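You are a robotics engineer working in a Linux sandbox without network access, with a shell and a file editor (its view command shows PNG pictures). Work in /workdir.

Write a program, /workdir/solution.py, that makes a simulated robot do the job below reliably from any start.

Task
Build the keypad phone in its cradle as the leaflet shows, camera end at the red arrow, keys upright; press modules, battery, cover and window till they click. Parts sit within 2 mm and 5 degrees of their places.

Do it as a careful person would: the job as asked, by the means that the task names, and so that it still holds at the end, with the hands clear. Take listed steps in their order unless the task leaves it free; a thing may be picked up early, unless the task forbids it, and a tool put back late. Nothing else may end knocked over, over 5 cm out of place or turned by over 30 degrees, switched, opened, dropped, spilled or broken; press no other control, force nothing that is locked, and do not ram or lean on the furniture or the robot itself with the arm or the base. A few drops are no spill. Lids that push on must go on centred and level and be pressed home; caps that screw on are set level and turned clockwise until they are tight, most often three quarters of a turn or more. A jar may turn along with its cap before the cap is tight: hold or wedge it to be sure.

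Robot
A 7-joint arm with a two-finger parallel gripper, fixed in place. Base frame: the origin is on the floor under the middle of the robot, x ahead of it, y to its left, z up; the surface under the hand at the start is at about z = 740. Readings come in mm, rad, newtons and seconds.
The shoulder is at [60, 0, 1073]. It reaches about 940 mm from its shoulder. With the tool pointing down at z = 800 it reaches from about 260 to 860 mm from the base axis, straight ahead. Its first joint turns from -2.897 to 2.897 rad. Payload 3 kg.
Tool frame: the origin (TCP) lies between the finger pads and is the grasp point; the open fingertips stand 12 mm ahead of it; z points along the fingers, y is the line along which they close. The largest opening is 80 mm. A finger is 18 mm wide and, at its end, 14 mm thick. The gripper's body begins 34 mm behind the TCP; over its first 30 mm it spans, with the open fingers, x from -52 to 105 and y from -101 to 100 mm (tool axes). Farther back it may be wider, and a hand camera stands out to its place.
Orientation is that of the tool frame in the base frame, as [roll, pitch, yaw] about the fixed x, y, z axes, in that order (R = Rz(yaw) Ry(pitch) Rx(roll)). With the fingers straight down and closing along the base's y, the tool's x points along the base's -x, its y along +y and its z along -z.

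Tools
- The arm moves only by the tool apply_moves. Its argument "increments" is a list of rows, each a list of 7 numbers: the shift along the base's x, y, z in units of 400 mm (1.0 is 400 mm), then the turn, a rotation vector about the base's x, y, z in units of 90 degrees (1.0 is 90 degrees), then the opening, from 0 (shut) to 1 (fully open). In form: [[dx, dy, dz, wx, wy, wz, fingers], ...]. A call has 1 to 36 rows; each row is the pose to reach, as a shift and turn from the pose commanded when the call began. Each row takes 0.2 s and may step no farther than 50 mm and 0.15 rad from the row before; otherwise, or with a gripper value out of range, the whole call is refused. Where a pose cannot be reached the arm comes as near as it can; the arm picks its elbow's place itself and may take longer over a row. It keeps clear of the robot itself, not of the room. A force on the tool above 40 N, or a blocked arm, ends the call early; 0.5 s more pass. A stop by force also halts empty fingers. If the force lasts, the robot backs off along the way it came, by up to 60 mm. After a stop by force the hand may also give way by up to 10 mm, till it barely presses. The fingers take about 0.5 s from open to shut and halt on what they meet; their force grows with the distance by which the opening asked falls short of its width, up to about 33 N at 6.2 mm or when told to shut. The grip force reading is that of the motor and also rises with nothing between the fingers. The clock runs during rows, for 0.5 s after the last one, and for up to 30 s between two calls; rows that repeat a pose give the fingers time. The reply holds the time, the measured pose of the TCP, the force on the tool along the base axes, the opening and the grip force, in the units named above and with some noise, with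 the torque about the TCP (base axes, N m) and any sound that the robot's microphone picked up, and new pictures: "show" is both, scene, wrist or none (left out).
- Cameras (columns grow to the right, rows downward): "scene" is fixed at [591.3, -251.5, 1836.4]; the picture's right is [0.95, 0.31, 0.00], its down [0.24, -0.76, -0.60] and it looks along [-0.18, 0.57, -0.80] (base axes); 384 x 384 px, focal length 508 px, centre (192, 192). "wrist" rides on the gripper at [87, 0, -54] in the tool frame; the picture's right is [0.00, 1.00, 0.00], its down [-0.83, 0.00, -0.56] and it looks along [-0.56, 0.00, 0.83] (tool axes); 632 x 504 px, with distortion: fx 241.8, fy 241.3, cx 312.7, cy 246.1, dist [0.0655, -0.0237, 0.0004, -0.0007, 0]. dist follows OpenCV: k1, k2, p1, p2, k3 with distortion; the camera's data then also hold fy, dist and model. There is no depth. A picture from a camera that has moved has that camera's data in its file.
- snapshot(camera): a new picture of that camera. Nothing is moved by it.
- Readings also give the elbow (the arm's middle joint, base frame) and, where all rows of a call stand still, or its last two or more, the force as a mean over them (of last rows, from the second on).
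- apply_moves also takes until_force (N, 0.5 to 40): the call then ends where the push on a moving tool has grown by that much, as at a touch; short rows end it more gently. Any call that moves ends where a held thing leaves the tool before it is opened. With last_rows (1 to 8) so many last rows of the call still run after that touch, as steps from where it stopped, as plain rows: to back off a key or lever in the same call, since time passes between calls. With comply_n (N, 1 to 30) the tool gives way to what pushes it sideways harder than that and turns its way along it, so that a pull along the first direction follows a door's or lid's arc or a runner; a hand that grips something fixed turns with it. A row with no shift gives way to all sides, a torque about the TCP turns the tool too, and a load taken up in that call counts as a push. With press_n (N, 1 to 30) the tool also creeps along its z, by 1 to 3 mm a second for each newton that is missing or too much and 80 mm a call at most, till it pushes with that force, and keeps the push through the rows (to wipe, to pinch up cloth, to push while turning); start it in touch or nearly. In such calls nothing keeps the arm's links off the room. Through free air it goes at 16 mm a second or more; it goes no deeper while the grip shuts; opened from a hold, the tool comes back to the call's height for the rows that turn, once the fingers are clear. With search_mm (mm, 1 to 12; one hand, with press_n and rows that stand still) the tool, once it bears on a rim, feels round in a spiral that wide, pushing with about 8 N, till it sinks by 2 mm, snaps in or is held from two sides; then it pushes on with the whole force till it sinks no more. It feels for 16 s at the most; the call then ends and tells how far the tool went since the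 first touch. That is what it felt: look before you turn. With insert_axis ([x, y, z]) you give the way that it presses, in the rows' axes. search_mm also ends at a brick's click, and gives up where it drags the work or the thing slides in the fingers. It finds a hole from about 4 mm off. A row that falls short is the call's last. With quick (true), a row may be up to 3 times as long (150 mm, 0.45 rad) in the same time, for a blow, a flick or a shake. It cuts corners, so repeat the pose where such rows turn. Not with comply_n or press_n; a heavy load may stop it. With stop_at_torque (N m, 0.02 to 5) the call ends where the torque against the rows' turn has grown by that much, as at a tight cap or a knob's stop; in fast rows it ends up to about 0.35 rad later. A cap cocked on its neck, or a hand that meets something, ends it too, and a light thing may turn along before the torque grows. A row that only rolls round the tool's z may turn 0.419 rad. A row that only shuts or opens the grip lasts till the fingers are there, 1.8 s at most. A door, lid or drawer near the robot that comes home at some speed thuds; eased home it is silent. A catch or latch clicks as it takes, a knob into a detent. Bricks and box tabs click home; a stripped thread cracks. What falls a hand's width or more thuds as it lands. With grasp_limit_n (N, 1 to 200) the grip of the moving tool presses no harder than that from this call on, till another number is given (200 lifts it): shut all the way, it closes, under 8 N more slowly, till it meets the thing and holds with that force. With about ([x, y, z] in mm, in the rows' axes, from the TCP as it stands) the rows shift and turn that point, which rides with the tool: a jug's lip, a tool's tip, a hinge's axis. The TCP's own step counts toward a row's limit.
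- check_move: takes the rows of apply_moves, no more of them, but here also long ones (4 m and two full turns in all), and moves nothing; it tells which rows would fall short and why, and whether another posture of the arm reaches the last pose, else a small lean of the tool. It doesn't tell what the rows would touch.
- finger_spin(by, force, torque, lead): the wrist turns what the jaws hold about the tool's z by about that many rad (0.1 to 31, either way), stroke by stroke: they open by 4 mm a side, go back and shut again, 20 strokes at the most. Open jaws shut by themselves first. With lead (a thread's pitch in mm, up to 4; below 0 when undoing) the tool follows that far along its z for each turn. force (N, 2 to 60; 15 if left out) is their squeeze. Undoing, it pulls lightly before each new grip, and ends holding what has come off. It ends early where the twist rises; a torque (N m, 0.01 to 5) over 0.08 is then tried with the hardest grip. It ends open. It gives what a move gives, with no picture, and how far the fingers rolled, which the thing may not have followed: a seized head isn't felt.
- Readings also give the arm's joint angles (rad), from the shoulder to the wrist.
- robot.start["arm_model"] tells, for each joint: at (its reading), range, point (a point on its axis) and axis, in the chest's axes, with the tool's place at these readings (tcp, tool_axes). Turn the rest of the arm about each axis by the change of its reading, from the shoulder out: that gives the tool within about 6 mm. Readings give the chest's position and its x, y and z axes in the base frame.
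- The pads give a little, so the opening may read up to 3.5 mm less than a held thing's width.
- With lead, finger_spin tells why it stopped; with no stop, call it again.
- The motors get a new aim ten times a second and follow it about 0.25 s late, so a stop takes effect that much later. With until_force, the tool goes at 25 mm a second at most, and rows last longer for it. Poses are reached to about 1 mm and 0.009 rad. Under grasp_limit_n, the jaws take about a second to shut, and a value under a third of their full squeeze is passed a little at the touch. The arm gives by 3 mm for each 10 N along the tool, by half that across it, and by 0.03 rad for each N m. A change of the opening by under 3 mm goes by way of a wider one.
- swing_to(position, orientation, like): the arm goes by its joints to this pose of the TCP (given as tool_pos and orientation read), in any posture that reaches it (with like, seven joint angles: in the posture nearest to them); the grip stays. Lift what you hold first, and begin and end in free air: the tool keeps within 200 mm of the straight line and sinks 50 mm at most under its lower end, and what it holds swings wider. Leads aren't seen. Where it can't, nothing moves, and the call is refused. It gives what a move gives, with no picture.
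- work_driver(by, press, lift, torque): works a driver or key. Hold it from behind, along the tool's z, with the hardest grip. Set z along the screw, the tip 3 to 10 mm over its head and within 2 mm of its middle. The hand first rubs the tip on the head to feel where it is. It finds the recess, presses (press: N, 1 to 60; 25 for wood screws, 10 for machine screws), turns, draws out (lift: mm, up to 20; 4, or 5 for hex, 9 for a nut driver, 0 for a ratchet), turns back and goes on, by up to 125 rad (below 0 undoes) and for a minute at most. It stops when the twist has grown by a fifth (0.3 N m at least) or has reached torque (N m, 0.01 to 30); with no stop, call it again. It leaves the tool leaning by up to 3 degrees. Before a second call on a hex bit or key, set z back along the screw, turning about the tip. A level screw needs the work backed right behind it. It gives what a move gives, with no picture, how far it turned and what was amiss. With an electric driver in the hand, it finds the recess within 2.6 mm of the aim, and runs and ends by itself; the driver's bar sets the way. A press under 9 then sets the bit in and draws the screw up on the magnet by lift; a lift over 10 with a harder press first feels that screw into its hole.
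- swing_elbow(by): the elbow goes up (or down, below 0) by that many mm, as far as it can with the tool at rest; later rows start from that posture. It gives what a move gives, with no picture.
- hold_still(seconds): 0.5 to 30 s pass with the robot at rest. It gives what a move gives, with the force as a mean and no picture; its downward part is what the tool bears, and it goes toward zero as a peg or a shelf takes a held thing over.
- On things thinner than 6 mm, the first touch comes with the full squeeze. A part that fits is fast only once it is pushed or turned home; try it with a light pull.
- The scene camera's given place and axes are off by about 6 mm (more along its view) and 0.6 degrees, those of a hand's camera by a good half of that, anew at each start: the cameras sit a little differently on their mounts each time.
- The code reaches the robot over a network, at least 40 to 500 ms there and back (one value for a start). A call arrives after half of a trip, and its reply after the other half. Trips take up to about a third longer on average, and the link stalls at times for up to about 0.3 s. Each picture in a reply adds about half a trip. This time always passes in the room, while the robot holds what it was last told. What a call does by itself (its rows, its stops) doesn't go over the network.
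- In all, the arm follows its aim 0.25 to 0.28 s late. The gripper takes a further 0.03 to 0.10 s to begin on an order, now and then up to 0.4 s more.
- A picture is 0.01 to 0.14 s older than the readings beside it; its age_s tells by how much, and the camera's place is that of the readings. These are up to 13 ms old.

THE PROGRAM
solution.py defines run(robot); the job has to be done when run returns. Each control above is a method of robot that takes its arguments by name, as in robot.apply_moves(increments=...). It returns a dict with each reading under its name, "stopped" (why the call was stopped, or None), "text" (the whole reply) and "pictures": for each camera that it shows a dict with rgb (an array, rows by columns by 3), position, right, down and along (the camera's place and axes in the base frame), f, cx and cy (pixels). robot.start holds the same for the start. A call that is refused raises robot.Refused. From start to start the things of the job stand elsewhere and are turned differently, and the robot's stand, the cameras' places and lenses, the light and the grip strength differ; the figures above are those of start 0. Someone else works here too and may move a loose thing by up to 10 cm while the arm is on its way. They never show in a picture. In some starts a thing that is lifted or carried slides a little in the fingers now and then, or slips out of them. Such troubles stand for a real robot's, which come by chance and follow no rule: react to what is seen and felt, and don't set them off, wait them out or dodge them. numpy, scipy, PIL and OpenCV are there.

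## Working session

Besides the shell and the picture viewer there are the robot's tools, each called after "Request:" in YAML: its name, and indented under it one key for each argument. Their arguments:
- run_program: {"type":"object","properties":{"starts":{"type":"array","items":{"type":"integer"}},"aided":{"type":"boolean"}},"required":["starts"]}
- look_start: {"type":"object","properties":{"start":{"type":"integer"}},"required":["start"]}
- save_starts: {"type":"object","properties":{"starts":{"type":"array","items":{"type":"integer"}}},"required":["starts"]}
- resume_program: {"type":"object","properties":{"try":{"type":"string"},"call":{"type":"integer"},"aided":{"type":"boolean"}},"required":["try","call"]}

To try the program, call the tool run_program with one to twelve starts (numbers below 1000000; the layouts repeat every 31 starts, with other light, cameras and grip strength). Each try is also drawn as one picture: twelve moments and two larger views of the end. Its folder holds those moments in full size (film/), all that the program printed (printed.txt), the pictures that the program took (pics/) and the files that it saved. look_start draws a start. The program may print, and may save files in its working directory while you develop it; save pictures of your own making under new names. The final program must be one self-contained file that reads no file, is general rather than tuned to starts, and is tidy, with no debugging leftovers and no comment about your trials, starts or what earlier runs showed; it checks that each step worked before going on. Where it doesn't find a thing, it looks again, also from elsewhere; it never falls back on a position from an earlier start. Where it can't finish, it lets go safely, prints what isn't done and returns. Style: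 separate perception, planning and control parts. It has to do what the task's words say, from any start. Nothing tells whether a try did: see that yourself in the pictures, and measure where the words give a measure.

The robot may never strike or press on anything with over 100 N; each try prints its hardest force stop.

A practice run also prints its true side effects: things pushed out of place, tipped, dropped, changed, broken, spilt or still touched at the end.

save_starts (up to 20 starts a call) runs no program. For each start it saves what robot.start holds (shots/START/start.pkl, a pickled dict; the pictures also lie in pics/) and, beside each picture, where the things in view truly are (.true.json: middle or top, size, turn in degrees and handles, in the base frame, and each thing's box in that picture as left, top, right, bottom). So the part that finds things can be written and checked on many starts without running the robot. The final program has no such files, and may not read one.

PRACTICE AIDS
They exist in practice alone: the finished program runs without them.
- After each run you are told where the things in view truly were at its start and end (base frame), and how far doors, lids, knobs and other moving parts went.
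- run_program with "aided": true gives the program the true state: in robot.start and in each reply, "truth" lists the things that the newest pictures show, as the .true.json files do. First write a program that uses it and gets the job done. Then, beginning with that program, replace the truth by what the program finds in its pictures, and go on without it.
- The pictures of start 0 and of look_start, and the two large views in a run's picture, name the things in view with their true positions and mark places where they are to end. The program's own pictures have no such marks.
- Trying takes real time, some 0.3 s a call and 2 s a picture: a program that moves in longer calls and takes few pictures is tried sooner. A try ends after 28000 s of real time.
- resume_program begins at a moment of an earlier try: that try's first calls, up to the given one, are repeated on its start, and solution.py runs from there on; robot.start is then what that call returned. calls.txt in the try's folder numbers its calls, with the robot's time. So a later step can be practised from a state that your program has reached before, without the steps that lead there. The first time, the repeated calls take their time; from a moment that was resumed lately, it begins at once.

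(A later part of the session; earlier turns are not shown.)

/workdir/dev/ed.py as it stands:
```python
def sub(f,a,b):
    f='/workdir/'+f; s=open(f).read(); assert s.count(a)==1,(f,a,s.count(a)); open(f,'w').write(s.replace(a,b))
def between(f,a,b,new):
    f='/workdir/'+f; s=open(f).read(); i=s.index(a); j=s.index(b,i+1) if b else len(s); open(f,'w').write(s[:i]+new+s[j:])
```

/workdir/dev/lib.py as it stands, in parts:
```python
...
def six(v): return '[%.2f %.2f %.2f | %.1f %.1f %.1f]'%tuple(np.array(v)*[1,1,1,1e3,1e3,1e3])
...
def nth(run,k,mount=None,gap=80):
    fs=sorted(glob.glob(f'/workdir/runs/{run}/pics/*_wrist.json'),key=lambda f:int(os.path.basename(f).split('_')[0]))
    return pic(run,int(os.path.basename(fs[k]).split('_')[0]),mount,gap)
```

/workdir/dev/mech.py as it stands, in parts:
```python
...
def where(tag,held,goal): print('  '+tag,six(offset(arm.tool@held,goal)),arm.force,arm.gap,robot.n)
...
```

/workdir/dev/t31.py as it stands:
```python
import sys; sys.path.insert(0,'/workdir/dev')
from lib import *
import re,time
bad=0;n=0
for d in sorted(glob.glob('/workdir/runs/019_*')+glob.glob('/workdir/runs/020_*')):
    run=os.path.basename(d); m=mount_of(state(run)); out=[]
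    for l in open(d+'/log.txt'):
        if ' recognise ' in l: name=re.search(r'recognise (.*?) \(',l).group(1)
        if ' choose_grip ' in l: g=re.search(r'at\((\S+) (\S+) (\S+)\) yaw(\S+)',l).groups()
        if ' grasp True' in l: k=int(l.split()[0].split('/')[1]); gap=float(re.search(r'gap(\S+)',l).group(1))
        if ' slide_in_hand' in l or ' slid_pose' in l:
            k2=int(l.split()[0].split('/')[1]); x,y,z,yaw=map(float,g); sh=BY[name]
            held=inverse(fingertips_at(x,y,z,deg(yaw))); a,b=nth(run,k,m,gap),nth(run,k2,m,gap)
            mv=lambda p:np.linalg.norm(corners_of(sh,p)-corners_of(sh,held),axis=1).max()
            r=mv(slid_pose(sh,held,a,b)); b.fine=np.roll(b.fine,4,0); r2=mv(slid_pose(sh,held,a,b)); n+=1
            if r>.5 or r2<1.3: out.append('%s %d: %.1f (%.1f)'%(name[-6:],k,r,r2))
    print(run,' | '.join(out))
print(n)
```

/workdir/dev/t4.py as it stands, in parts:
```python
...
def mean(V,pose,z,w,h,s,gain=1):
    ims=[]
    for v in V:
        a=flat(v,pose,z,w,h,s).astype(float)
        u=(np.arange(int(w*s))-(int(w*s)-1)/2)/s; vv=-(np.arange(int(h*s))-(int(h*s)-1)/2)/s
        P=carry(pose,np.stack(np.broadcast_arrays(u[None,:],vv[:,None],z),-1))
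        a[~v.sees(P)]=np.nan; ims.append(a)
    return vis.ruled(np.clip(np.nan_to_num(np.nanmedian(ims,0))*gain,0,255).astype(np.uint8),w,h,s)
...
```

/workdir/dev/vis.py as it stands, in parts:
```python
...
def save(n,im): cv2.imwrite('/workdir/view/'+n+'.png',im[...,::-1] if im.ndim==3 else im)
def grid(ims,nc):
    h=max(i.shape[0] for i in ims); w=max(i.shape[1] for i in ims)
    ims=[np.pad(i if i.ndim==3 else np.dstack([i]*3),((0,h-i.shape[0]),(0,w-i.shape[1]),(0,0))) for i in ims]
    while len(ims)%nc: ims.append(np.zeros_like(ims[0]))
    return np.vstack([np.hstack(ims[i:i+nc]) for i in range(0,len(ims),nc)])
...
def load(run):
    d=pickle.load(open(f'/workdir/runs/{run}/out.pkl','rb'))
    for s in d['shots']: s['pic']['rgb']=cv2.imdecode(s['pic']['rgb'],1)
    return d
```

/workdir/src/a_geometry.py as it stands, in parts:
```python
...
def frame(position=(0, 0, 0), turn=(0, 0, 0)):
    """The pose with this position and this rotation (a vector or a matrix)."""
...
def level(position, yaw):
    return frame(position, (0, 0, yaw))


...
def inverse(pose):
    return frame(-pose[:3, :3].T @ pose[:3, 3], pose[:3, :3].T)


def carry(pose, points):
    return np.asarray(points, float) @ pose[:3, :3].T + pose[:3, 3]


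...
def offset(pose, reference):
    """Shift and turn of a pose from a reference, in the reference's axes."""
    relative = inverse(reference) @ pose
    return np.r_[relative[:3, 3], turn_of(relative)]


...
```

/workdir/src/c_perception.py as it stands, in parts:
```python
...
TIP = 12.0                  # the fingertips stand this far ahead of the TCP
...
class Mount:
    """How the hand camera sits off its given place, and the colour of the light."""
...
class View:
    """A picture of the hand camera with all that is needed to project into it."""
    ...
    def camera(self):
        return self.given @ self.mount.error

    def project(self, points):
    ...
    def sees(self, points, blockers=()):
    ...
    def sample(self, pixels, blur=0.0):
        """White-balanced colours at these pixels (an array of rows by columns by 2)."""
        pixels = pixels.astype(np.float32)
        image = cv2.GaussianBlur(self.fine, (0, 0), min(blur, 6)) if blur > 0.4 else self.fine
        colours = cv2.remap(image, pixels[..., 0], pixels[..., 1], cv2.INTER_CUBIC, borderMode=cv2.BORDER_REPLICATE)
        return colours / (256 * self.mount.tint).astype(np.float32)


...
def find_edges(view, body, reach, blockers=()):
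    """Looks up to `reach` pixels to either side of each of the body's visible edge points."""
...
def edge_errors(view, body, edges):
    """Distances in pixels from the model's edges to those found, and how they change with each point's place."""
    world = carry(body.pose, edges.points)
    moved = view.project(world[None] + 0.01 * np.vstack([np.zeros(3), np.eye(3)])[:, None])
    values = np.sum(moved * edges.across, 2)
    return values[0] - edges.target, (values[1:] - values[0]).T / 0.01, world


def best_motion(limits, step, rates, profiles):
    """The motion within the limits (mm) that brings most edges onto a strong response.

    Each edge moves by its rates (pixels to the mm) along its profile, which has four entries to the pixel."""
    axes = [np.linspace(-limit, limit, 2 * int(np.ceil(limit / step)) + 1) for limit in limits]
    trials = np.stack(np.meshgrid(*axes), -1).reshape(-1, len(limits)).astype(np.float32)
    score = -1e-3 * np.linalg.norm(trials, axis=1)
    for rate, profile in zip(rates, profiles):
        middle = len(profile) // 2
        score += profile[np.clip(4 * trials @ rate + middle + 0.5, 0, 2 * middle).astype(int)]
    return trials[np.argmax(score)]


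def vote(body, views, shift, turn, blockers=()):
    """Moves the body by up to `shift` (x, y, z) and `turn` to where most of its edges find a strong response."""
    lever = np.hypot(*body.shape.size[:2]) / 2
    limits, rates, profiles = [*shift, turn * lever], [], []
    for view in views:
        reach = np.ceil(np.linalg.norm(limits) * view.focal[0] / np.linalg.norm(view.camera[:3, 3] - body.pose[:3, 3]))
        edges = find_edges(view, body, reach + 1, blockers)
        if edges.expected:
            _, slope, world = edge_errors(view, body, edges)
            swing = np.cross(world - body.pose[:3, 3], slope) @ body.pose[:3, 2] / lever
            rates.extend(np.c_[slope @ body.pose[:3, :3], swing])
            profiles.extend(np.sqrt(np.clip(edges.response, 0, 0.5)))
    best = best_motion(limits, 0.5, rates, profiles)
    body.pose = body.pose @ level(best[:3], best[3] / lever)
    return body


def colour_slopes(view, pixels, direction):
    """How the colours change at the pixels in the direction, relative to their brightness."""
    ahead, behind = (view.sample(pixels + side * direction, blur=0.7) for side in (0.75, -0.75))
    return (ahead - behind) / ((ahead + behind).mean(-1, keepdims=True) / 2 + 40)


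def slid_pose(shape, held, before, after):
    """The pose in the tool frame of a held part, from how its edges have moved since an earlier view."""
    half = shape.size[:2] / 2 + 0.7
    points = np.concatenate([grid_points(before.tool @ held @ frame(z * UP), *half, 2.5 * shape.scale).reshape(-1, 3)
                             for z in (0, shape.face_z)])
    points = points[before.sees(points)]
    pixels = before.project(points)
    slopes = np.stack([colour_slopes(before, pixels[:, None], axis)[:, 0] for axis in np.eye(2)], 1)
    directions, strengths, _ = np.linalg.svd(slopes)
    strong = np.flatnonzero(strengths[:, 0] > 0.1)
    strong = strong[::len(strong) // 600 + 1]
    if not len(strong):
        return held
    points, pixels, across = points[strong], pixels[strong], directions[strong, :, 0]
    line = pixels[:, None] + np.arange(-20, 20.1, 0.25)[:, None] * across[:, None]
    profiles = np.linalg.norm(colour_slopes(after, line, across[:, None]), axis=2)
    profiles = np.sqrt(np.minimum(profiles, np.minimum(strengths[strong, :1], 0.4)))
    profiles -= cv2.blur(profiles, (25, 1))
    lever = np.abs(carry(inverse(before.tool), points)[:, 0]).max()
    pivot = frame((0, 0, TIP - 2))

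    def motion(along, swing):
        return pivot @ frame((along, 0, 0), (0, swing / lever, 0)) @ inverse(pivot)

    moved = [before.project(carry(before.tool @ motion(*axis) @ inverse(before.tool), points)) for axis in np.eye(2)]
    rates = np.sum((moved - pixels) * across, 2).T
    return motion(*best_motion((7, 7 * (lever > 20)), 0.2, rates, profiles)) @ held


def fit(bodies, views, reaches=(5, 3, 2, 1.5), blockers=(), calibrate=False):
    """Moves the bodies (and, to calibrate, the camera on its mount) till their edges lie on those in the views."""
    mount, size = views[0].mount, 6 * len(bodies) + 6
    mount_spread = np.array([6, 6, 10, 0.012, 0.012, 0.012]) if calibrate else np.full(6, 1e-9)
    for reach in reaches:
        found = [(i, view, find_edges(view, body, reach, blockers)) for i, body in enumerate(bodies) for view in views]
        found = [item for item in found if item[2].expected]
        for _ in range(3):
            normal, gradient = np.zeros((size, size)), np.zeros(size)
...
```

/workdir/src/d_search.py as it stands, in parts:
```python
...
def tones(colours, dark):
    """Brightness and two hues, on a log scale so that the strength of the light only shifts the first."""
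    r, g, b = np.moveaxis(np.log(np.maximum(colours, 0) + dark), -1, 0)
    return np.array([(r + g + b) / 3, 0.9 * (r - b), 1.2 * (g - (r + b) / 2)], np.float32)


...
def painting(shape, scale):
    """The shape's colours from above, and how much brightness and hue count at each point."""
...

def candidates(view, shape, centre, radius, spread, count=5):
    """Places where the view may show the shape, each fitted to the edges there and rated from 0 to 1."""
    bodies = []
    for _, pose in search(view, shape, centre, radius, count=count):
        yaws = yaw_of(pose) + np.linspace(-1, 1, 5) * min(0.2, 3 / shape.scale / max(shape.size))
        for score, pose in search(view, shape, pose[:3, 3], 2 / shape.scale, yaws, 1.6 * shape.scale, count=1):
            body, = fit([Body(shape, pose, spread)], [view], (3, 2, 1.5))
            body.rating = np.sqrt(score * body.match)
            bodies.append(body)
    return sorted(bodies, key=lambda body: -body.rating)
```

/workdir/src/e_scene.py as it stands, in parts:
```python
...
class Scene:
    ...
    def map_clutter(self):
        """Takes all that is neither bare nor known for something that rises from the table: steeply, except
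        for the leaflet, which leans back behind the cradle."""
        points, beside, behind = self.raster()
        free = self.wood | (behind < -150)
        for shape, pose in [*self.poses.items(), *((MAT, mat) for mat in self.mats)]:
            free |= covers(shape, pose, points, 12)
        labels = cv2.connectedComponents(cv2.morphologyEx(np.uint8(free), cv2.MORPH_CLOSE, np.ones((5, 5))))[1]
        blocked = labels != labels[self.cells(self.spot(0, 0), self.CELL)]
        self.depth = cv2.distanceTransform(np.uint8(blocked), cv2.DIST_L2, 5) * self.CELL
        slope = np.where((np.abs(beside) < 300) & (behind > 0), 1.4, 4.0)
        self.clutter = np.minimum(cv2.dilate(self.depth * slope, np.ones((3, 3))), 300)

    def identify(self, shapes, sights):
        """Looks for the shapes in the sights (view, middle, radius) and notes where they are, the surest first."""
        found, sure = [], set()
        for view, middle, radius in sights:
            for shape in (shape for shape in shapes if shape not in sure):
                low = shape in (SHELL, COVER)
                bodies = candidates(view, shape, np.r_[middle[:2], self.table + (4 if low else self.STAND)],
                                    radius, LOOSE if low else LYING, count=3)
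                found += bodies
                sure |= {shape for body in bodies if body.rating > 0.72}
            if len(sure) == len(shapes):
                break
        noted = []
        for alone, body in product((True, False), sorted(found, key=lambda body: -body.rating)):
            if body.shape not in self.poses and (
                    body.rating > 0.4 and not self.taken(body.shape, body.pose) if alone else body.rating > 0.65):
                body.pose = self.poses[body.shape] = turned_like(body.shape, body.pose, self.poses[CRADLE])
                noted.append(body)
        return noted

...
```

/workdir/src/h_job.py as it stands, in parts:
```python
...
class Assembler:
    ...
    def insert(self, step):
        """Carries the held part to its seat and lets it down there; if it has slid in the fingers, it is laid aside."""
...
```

View /workdir/view/a.png

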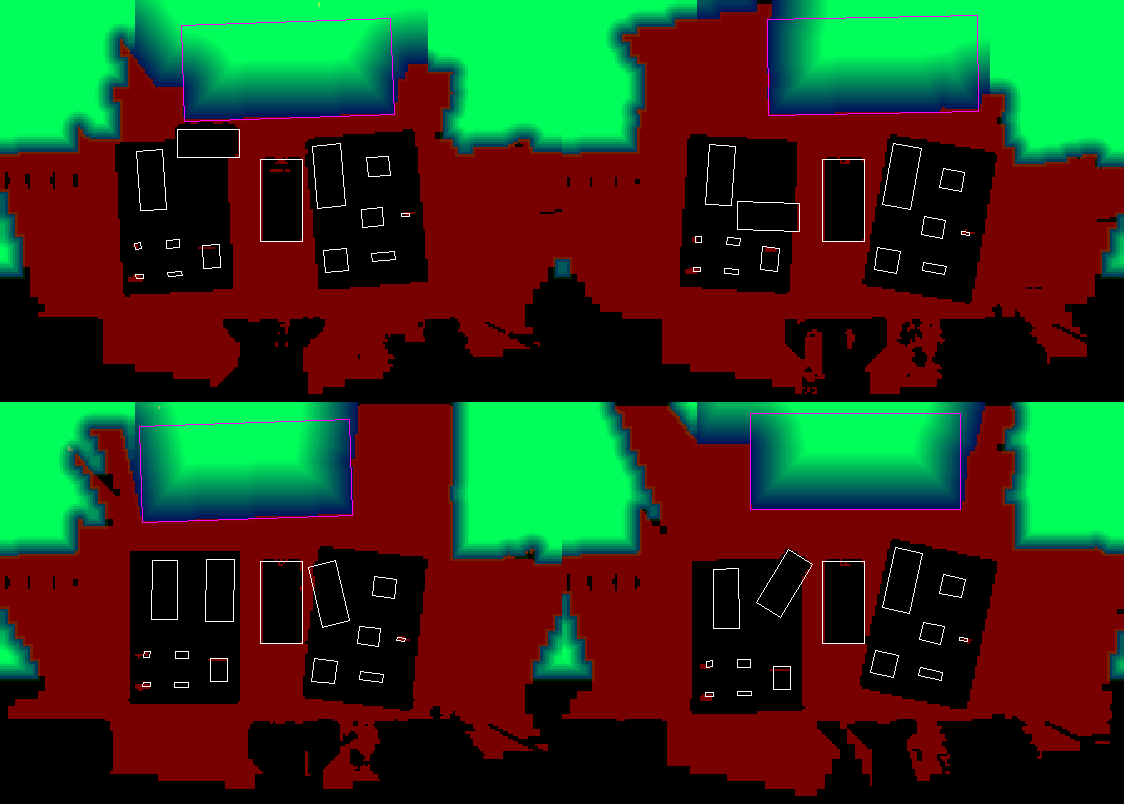

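```bash
cd /workdir; cat > /tmp/v.py <<'E'
import sys; sys.path.insert(0,'/workdir/dev')
from lib import *
def crop(run,n,z=4): return cv2.resize(nth(run,n).rgb[290:370,272:354],None,fx=z,fy=z,interpolation=cv2.INTER_CUBIC)
ims=[crop('019_start1',43),crop('019_start1',44),crop('020_start19',68),crop('020_start19',69)]
save('a',grid(ims,4))
E
python /tmp/v.py; grep -A6 "/43 grasp" runs/019_start1/log.txt | cut -c1-170;  grep -A7 "/68 grasp" runs/020_start19/log.txt | cut -c1-170
```

```text
146/43 grasp True (465.9 526.8 740.4 y44.7 t0.0) gap14.1 m0.78 [0.01 -0.48 -0.01 | 10.4 -3.8 10.4]
147/44 slide_in_hand 0.23 [0.02 -0.15 -0.00 | -10.7 -2.2 9.8]
   base shell m0.96 moved -0.02 0.05 -1.2
   #155 heard: snap
155/44 bear_down SNAP f0.3/3 z+0.96 side 0.1 0.3
159/46 inspect [-0.09 0.60 -0.29 | 38.5 5.5 -10.3] m0.90 lift-0.09 T[425.0, 566.0] y-46.0 t0 z[754.0, 759.0]
159/46 do vibration motor True t=349 cpu=59
257/68 grasp True (643.3 331.0 752.1 y-44.1 t0.0) gap4.8 m0.58 [0.51 0.08 -0.17 | -2.4 0.8 0.1] free m0.62 [0.48 -0.01 0.01 | -0.0 -0.5 2.9]
258/69 slid_pose 0.20 [0.20 -0.00 0.00 | -0.0 0.0 0.0]
   base board m0.68 moved -0.04 0.06 0.2
   #273 heard: snap
273/69 bear_down SNAP f0.6/3 z+1.41 side 0.4 0.2
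277/71 inspect [0.02 -0.24 0.14 | -22.0 -23.0 0.1] m0.91 lift0.39 T[525.0, 596.0] y-45.0 t0 z[761.0, 767.0]
277/71 do earpiece True t=550 cpu=60
```

View /workdir/view/a.png

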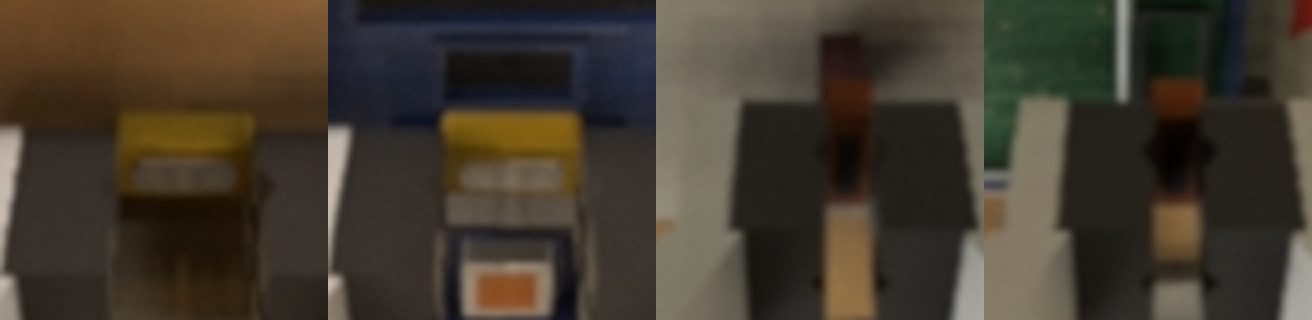

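```bash
cd /workdir; python - <<'E'
import sys; sys.path.insert(0,'/workdir/dev')
from ed import *
f='src/c_perception.py'
sub(f,'''    line = pixels[:, None] + np.arange(-20, 20.1, 0.25)[:, None] * across[:, None]
''','''    places = np.arange(-20, 20.1, 0.25)
    line = pixels[:, None] + places[:, None] * across[:, None]
''')
sub(f,'''    profiles -= cv2.blur(profiles, (25, 1))
''','''    profiles = np.maximum(profiles - cv2.blur(profiles, (25, 1)), 0) * (1 + np.exp(-places ** 2))
''')
f='src/e_scene.py'
between(f,"        slope = np.where((np.abs(beside)","    def identify(",'''        leaning = 1.4 * self.CELL * np.cumsum(blocked & (behind > 0), 0) * blocked
        heights = np.where((np.abs(beside) < 300) & (behind > 0), leaning, 4 * self.depth)
        self.clutter = np.minimum(cv2.dilate(np.float32(heights), np.ones((3, 7))), 300)

''')
E
export OMP_NUM_THREADS=1 OPENBLAS_NUM_THREADS=1; python dev/t31.py; cat dev/t30.py; ls /tmp/scene*.pkl
```

```text
019_start1  shell 11: 0.0 (0.2) | camera 17: 0.0 (0.0) |  board 57: 0.0 (0.2) | isplay 69: 0.0 (0.0)
019_start3  shell 11: 0.0 (0.3) | camera 17: 0.0 (0.0) | isplay 76: 0.0 (0.0)
019_start7  shell 11: 0.0 (0.4) | camera 17: 0.0 (0.4) | attery 43: 0.0 (0.2) |  board 51: 0.0 (0.4) | rpiece 57: 0.0 (0.2) | rpiece 61: 0.0 (0.2) | rpiece 65: 0.0 (0.0) | rpiece 69: 0.0 (0.0) | isplay 81: 0.0 (0.0) | keypad 93: 0.0 (0.0) |  cover 99: 0.3 (1.0) | window 105: 0.0 (0.2)
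019_start8  shell 11: 0.0 (0.4) | camera 17: 0.0 (0.0) | rpiece 74: 0.0 (0.2) | isplay 83: 0.0 (0.0) |  cover 103: 0.0 (0.5) |  cover 107: 0.0 (0.3) | window 113: 0.0 (0.2)
020_start11  shell 13: 0.0 (0.2) | camera 19: 0.0 (0.0) | rpiece 64: 0.0 (0.2) | isplay 70: 0.0 (0.2) |  cover 88: 0.0 (1.2) | window 98: 0.0 (0.0)
020_start12  shell 11: 0.0 (0.2) | camera 17: 0.0 (0.0) | attery 47: 0.0 (0.2) | isplay 71: 0.0 (0.0) |  cover 89: 0.0 (0.2) |  cover 93: 0.0 (0.0) | window 107: 0.0 (0.0)
020_start13  shell 11: 0.0 (0.2) | camera 17: 0.0 (0.4) | attery 45: 0.0 (0.2) |  board 53: 0.0 (0.3)
020_start14  shell 11: 0.0 (0.9) | camera 17: 0.0 (0.2) | attery 45: 0.0 (0.2) | rpiece 59: 0.0 (0.0) | isplay 65: 0.0 (0.0) |  cover 83: 0.0 (0.2) |  cover 87: 0.0 (0.3) | window 93: 0.0 (0.2)
020_start15  shell 11: 0.0 (1.2) | camera 17: 0.0 (0.0) | attery 49: 0.0 (0.2) |  board 57: 0.0 (0.3) | rpiece 63: 0.0 (0.0) |  cover 87: 0.0 (0.4) | window 93: 0.0 (0.2)
020_start16  shell 11: 0.0 (0.8) | camera 17: 0.0 (0.2) | rpiece 59: 0.0 (0.0) | isplay 65: 0.0 (0.2) | window 93: 0.0 (0.2)
020_start17  shell 11: 0.0 (0.3) | camera 17: 0.0 (0.2) | rpiece 81: 0.0 (0.2) | isplay 87: 0.0 (0.0) | keypad 99: 0.0 (1.0) |  cover 105: 0.0 (0.3) | window 115: 0.0 (0.0)
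020_start18  shell 11: 0.0 (0.2) | camera 17: 0.0 (0.0) | attery 47: 0.0 (0.2) |  board 55: 0.0 (1.2) | isplay 67: 0.0 (0.0) |  cover 85: 0.0 (0.2)
020_start19  shell 11: 0.0 (0.3) | camera 17: 0.0 (0.2) | attery 54: 0.0 (0.0) | rpiece 68: 0.0 (0.2) | isplay 74: 0.0 (0.0) |  cover 92: 0.0 (0.2) | window 98: 0.0 (0.2)
020_start20 camera 24: 0.0 (0.2) | attery 71: 0.0 (0.2) | rpiece 85: 0.0 (0.2) | isplay 91: 0.0 (0.0) |  cover 109: 0.2 (0.9)
180
from lib import *
import time
for k in range(11):
    S=scene_of(pickle.load(open('/tmp/scene%d.pkl'%k,'rb'))); t=time.time()
    for st in STEPS:
        sh=st.shape; goal=S.poses[st.base]@st.seat; R=Relief(S,[sh]); p=S.poses[sh]
        if tilt_of(p)<.02: p=flattened(p,R.under(sh,p))
        g,ok=choose_grip(st,p,goal,R); c,g0=best_fitting_grip(st,p,goal,R)
        if c>1.2:
            print(k,sh.name,'direct %.1f'%c,gs(g0),'fault %.1f'%fault(p@g0.pose,g0.width+2*g0.room,R),end=' ')
            if not ok:
                sp=choose_spot(st,inverse(g.pose),round(g.width),p,goal,S,R)
                print('MOVE %.1f'%grip_cost(g,p,R),gs(g),offset(sp,S.poses[CRADLE])[[0,1,2,5]].round(1) if sp is not None else None,'%.1f'%best_fitting_grip(st,sp,goal,R)[0] if sp is not None else '',end='')
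            print()
        S.poses[sh]=goal
print(time.time()-t)
/tmp/scene0.pkl
/tmp/scene1.pkl
/tmp/scene10.pkl
/tmp/scene2.pkl
/tmp/scene3.pkl
/tmp/scene4.pkl
/tmp/scene5.pkl
/tmp/scene6.pkl
/tmp/scene7.pkl
/tmp/scene8.pkl
/tmp/scene9.pkl
```

```bash
cd /workdir; python - <<'E'
import sys; sys.path.insert(0,'/workdir/dev')
from ed import *
f='src/c_perception.py'
between(f,"def best_motion(","def fit(",'''def vote(body, views, shift, turn, blockers=()):
    """Moves the body by up to `shift` (x, y, z) and `turn` to where most of its edges find a strong response."""
    lever = np.hypot(*body.shape.size[:2]) / 2
    limits = np.array([*shift, turn * lever])
    axes = [np.linspace(-limit, limit, 2 * int(min(np.ceil(limit / 0.5), 8)) + 1) for limit in limits]
    trials = np.stack(np.meshgrid(*axes), -1).reshape(-1, 4).astype(np.float32)
    score = np.zeros(len(trials))
    for view in views:
        reach = np.ceil(np.linalg.norm(limits) * view.focal[0] / np.linalg.norm(view.camera[:3, 3] - body.pose[:3, 3]))
        edges = find_edges(view, body, reach + 1, blockers)
        if edges.expected:
            _, slope, world = edge_errors(view, body, edges)
            swing = np.cross(world - body.pose[:3, 3], slope) @ body.pose[:3, 2] / lever
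            middle = edges.response.shape[1] // 2
            strength = np.sqrt(np.clip(edges.response, 0, 0.5))
            for rates, profile in zip(np.c_[slope @ body.pose[:3, :3], swing], strength):
                score += profile[np.clip(4 * trials @ rates + middle + 0.5, 0, 2 * middle).astype(int)]
    best = trials[np.argmax(score - 1e-3 * np.linalg.norm(trials, axis=1))]
    body.pose = body.pose @ level(best[:3], best[3] / lever)
    return body


''')
f='src/d_search.py'
sub(f,"def candidates(",'''def slid_pose(shape, held, before, after):
    """The pose in the tool frame of a held part, from how its upper face has moved since an earlier view."""
    solid = painting(shape, shape.scale)[..., 4] > 0.5
    face = (np.argwhere(solid)[:, ::-1] - np.array(solid.shape[::-1]) // 2) / (4 * shape.scale)
    points = carry(held, np.c_[face, np.full(len(face), shape.face_z)])
    points = points[before.sees(carry(before.tool, points))]
    points = points[np.random.default_rng(0).permutation(len(points))[:1000]]
    if len(points) < 20:
        return held
    lever, pivot = max(shape.size) / 2, frame((0, 0, TIP - 2))
    shifts = np.linspace(-7.5, 7.5, 51)
    trials = np.array(list(product(shifts, shifts[1::2] if lever > 20 else [0])))
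    motions = [pivot @ frame((along, 0, 0), (0, swing / lever, 0)) @ inverse(pivot) for along, swing in trials]
    pixels = before.project(np.array([carry(before.tool @ motion, points) for motion in [np.eye(4), *motions]]))
    change = (tones(after.sample(pixels[1:], 0.6), 0.07 * after.white)
              - tones(before.sample(pixels[:1], 0.6), 0.07 * before.white))
    change -= np.median(change, axis=2, keepdims=True) * np.array([1, 0.5, 0.5])[:, None, None]
    costs = np.minimum(np.linalg.norm(change, axis=0), 0.5).mean(1)
    return motions[np.argmin(costs * (1 + 0.05 * np.minimum(np.linalg.norm(trials, axis=1), 2)))] @ held


def candidates(''')
E
export OMP_NUM_THREADS=1 OPENBLAS_NUM_THREADS=1; time python dev/t31.py
```

```text
019_start1 
019_start3  shell 11: 0.0 (0.0)
019_start7  shell 11: 0.0 (0.0) |  motor 37: 0.6 (1.8)
019_start8 keypad 89: 0.0 (1.2)
020_start11 
020_start12  cover 89: 0.0 (0.0)
020_start13 
020_start14  shell 11: 0.0 (0.3) | keypad 71: 0.0 (1.1)
020_start15 rpiece 63: 0.6 (1.8) |  cover 87: 0.0 (0.0)
020_start16  shell 11: 0.0 (0.0) |  cover 83: 0.0 (0.0)
020_start17 
020_start18  shell 11: 0.0 (1.2)
020_start19 g port 30: 0.6 (2.1) | rpiece 68: 0.6 (2.4) | window 98: 0.3 (1.1)
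020_start20 
180
real	1m51.266s
user	1m49.410s
sys	0m12.305s
```

```bash
cd /workdir; for s in 12 17 19 20; do grep -A4 "hold=False" runs/020_start$s/log.txt | grep "recognise\|FAILED\|identify" | cut -c1-175; done; sed -n '/do loudsp/,/do vibr/p' runs/020_start17/log.txt | grep -v "base\|choose_grip" | cut -c1-170
```

```text
245/68 bring FAILED hold=False tool (582.5 426.4 785.4 y-136.0 t0.5)
246/69 recognise display (582.0 426.3 754.4 y-45.9 t0.0) -> (588.3 409.3 755.4 y-45.7 t0.4) m0.98 T[589.0, 410.0] y-46.0 t0 z[755.0, 760.0]
374/100 bring FAILED hold=False tool (703.0 378.8 793.0 y-136.9 t0.3)
375/101 recognise screen window (702.6 378.5 754.2 y-46.9 t0.0) -> (703.2 378.7 754.2 y-46.7 t0.0) m0.92 T[704.0, 379.0] y-47.0 t0 z[754.0, 756.0]
384/104 bring FAILED hold=False tool (595.8 489.6 791.9 y-136.3 t0.3)
385/105 recognise screen window (595.2 489.4 745.2 y-45.8 t0.0) -> (610.7 473.1 745.2 y-45.4 t0.0) m1.00 T[611.0, 473.0] y-45.0 t0 z[745.0, 747.0]
152/43 bring FAILED hold=False tool (356.7 565.9 780.3 y-134.6 t0.3)
238/64 bring FAILED hold=False tool (322.6 543.6 782.8 y-44.8 t0.4)
239/65 recognise battery (322.7 543.4 756.5 y-44.9 t0.0) -> (305.8 543.3 761.6 y-44.8 t0.0) m0.84 T[305.0, 543.0] y-45.0 t0 z[761.0, 766.0]
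429/112 bring FAILED hold=False tool (514.7 438.0 792.4 y-146.2 t0.1)
430/113 recognise screen window (515.1 438.3 754.1 y-56.2 t0.0) -> (523.6 428.2 754.1 y-57.3 t0.0) m1.00 T[523.0, 428.0] y-57.0 t0 z[754.0, 756.0]
77/24 bring FAILED hold=False tool (346.7 564.4 780.3 y-138.7 t0.2)
78/25 recognise charging port (346.6 564.3 743.1 y-48.8 t0.0) -> (253.2 603.4 743.1 y-52.6 t0.0) m0.90 T[253.0, 604.0] y-53.0 t0 z[745.0, 750.0]
108/33 bring FAILED hold=False tool (353.7 418.1 783.7 y-133.3 t0.6)
109/34 recognise charging port (353.5 418.3 744.7 y-43.3 t0.0) -> None T[262.0, 454.0] y-42.0 t0 z[745.0, 750.0]
110/35 identify g port 0.96 (265.7 452.7 748.7 y-41.7 t0.4)
111/36 recognise charging port (265.7 452.7 748.7 y-41.7 t0.4) -> (263.5 453.9 744.7 y-43.0 t0.0) m0.92 T[262.0, 454.0] y-42.0 t0 z[745.0, 750.0]
232/66 bring FAILED hold=False tool (464.2 404.6 782.0 y-44.9 t0.2)
233/67 recognise battery (464.1 404.4 756.1 y-44.7 t0.0) -> None T[359.0, 428.0] y-42.0 t0 z[745.0, 750.0]
234/68 identify attery 0.91 (360.2 427.5 745.2 y-41.5 t0.4)
235/69 recognise battery (360.2 427.5 745.2 y-41.5 t0.4) -> (360.3 427.9 744.7 y-41.5 t0.0) m0.92 T[359.0, 428.0] y-42.0 t0 z[745.0, 750.0]
426/116 bring FAILED hold=False tool (535.5 422.1 791.5 y-134.0 t0.2)
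427/117 recognise screen window (535.0 421.7 770.0 y-44.0 t0.0) -> None T[541.0, 416.0] y-42.0 t55 z[740.0, 778.0]
436/126 identify none
445/135 identify none
454/144 identify none
141/39 do loudspeaker True t=287 cpu=39

142/40 recognise vibration motor (28.3 618.3 753.5 y-43.9 t0.0) -> (28.8 618.6 754.1 y-43.6 t0.0) m1.00 T[28.0, 618.0] y-44.0 t0 z[754.0, 759.0]
150/42 grasp True (28.8 618.7 754.1 y-43.1 t0.0) gap14.1 m0.19 [-0.23 0.49 0.17 | -0.3 -1.7 -0.5] free m0.57 [-0.01 1.34 0.02 | -6.7 -0.3 0.2]
   #151 stopped in row 19: the held thing left the tool; the commanded pose is now the measured one
152/43 bring FAILED hold=False tool (356.7 565.9 780.3 y-134.6 t0.3)
154/45 inspect [0.10 -0.67 1.35 | 36.6 0.9 -1.0] m0.56 lift1.50 T[341.0, 568.0] y-44.0 t0 z[756.0, 760.0]
165/45 bear_down  f12.6/12 z+1.01 side 1.0 -0.2
168/47 inspect [0.01 1.07 -0.45 | 18.2 -0.8 -2.1] m0.56 lift-0.37 T[340.0, 568.0] y-45.0 t12 z[755.0, 761.0]
175/47 bear_down  f2.6/2 z+1.51 side -0.1 -0.1
177/47 wiggle f3.0
178/47 bear_down  f4.9/12 z-0.69 side -0.1 -2.3
181/49 inspect [0.01 0.25 -0.41 | -112.0 11.7 8.4] m0.65 lift0.12 T[338.0, 565.0] y-45.0 t0 z[754.0, 759.0]
188/49 bear_down  f0.7/2 z-0.02 side 0.1 0.1
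189/49 bear_down  f0.5/12 z-0.72 side 0.5 -0.0
192/51 inspect [0.10 3.52 -0.61 | -229.4 -7.4 -2.2] m0.50 lift0.36 T[337.0, 564.0] y-45.0 t0 z[754.0, 759.0]
193/52 recognise vibration motor (357.0 568.6 753.7 y-45.2 t13.1) -> (338.0 563.3 756.5 y-44.9 t0.0) m1.00 T[337.0, 564.0] y-45.0 t0 z[754.0, 759.0]
198/54 grasp True (338.0 563.3 756.5 y-45.6 t0.0) gap6.6 m0.57 [-0.62 -0.12 0.59 | 0.7 1.1 -0.1] free m0.70 [1.33 -0.00 -0.02 | 0.3 -3.6 -1.1]
198/54 choose_spot (274.9 622.7 745.1 y-45.1 t0.0)
204/54 bear_down  f2.7/2 z+6.20 side 0.2 -0.2
208/55 recognise vibration motor (274.6 622.4 746.3 y-44.9 t0.3) -> (275.0 622.2 745.1 y-44.8 t0.0) m1.00 T[274.0, 622.0] y-45.0 t0 z[745.0, 750.0]
213/57 grasp True (274.9 622.3 745.1 y-44.7 t0.0) gap14.0 m0.43 [-0.04 -0.49 0.08 | -2.5 1.7 -0.2] free m0.46 [-0.03 0.09 -0.01 | -11.6 3.0 -13.6]
214/58 slid_pose 0.20 [0.00 -0.20 -0.00 | -0.0 0.0 -0.0]
   #223 heard: snap
223/58 bear_down SNAP f0.3/3 z+1.08 side 0.7 0.4
227/60 inspect [-0.06 -0.06 0.20 | -38.4 9.1 -0.1] m0.95 lift0.42 T[354.0, 567.0] y-46.0 t0 z[754.0, 759.0]
227/60 do vibration motor True t=443 cpu=44
```

```bash
cd /workdir; grep -h " survey " runs/020_*/log.txt | cut -c1-100; cat > /tmp/v.py <<'E'
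import sys; sys.path.insert(0,'/workdir/dev')
from lib import *
for d in sorted(glob.glob('/workdir/shots/*/start.pkl'),key=lambda f:int(f.split('/')[-2]))[:40]:
    s=pickle.load(open(d,'rb')); v=View(s['pictures']['wrist'],80,Mount())
    T=frame(s['tool_pos'],Rotation.from_euler('xyz',s['orientation']).as_matrix())
    print(d.split('/')[-2],six(offset(v.tool,T)),round(v.focal[0]),end=' ; ')
E
python /tmp/v.py; sed -n 1,14p runs/020_start19/calls.txt | tr '\n' ';'
```

```text
12/8 survey [-1.73 0.52 -2.69 | -3.2 -0.6 -6.8] table 740.10 (523.8 594.4 740.1 y-44.9 t0.0)
12/8 survey [-1.28 1.61 -0.78 | 0.8 -1.0 0.4] table 740.23 (522.9 522.5 740.2 y-45.0 t0.0)
12/8 survey [2.36 0.41 -2.83 | 3.5 2.5 -4.8] table 740.13 (523.0 453.2 740.1 y-45.0 t0.0)
12/8 survey [-1.80 0.44 -4.79 | 0.8 7.5 -1.4] table 739.91 (523.2 523.6 739.9 y-45.0 t0.0)
12/8 survey [0.78 5.35 2.50 | 2.6 1.7 0.8] table 739.15 (382.0 521.8 739.2 y-45.0 t0.0)
12/8 survey [-0.31 0.35 -0.03 | 3.2 -2.2 -7.7] table 739.84 (417.7 488.5 739.8 y-44.9 t0.0)
12/8 survey [-0.80 -2.86 0.29 | -4.6 4.9 -0.5] table 740.14 (346.9 558.5 740.1 y-45.0 t0.0)
12/8 survey [-0.76 5.96 -0.48 | -5.1 -10.1 0.3] table 739.26 (557.8 488.8 739.3 y-45.0 t0.0)
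12/8 survey [-2.98 -1.82 -9.56 | -2.7 1.0 -6.6] table 738.14 (487.5 558.6 738.1 y-44.9 t0.0)
12/8 survey [-3.70 2.84 0.09 | -2.6 -0.0 0.0] table 739.71 (488.8 416.6 739.7 y-44.9 t0.0)
0 [0.16 1.03 0.54 | -0.3 1.1 -2.1] 242 ; 1 [-0.73 0.25 0.11 | -0.6 -0.5 -0.2] 242 ; 2 [0.52 -0.81 0.18 | -0.4 0.3 -0.0] 242 ; 3 [-0.47 0.66 0.14 | 0.2 -1.2 1.2] 242 ; 4 [0.82 -0.30 0.18 | 1.6 0.4 -1.3] 242 ; 5 [-0.03 0.50 0.19 | 2.1 -0.6 0.7] 242 ; 6 [-0.25 -0.45 0.06 | 0.1 -1.0 -0.6] 242 ; 7 [0.24 -0.65 0.16 | 0.1 -1.1 -0.3] 242 ; 8 [-0.92 0.02 0.22 | -1.9 -0.4 1.0] 242 ; 9 [0.83 -0.43 0.20 | -0.3 0.6 1.9] 242 ; 10 [-0.42 -0.44 0.03 | 0.3 -0.3 -1.1] 242 ; 11 [-0.24 0.53 0.09 | 0.0 -0.7 1.2] 242 ; 12 [0.12 -0.33 0.18 | 0.9 0.4 -1.7] 242 ; 13 [0.23 0.58 0.39 | 0.9 0.5 -0.6] 242 ; 14 [-0.36 0.73 0.16 | 0.9 -1.1 1.5] 242 ; 15 [0.70 -1.06 0.75 | 1.3 -0.1 1.1] 242 ; 16 [-0.52 0.55 0.22 | 1.3 -0.4 -0.4] 242 ; 17 [-0.57 0.01 0.50 | 0.7 0.6 0.4] 242 ; 18 [1.51 0.62 1.16 | -1.8 0.1 -0.2] 242 ; 19 [-1.07 -0.30 2.14 | -2.0 -1.2 1.3] 242 ; 20 [-0.83 -0.38 0.41 | 1.1 -0.5 -0.3] 242 ; 21 [0.87 0.28 0.20 | 0.4 -0.6 0.1] 242 ; 22 [0.73 -0.40 0.10 | 0.8 0.6 0.3] 242 ; 23 [0.23 0.75 -0.16 | -1.2 -1.2 -0.3] 242 ; 24 [0.50 -0.34 0.55 | -1.7 -0.0 0.6] 242 ; 25 [0.60 -0.11 0.35 | 1.7 -0.0 -0.1] 242 ; 26 [-0.83 0.14 0.56 | -1.5 1.3 -0.5] 242 ; 27 [0.90 0.64 0.15 | -0.8 -0.0 0.4] 242 ; 28 [0.30 0.59 -0.12 | 0.6 -1.9 -0.3] 242 ; 29 [-0.20 0.20 0.51 | 2.3 1.9 -0.3] 242 ; 30 [-0.97 0.06 0.40 | -1.1 0.6 0.3] 242 ; 1 2.3 s apply_moves;2 6.2 s apply_moves;3 9.2 s apply_moves;4 12.0 s apply_moves;5 16.3 s apply_moves;6 18.1 s apply_moves;7 22.9 s apply_moves;8 25.9 s apply_moves;9 28.1 s apply_moves;10 31.7 s apply_moves;11 33.2 s apply_moves;12 36.2 s apply_moves;13 70.1 s apply_moves;14 73.7 s apply_moves;
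```

```bash
cd /workdir; cat > /tmp/v.py <<'E'
import sys; sys.path.insert(0,'/workdir/dev')
from lib import *
ims=[nth('020_start20',n).rgb[:400] for n in (117,118)]+[nth('020_start13',67).rgb[:400],nth('020_start17',45).rgb[:400]]
save('a',grid(ims,2))
E
python /tmp/v.py; cp -r src /tmp/src_020
```

```text
(no output)
```

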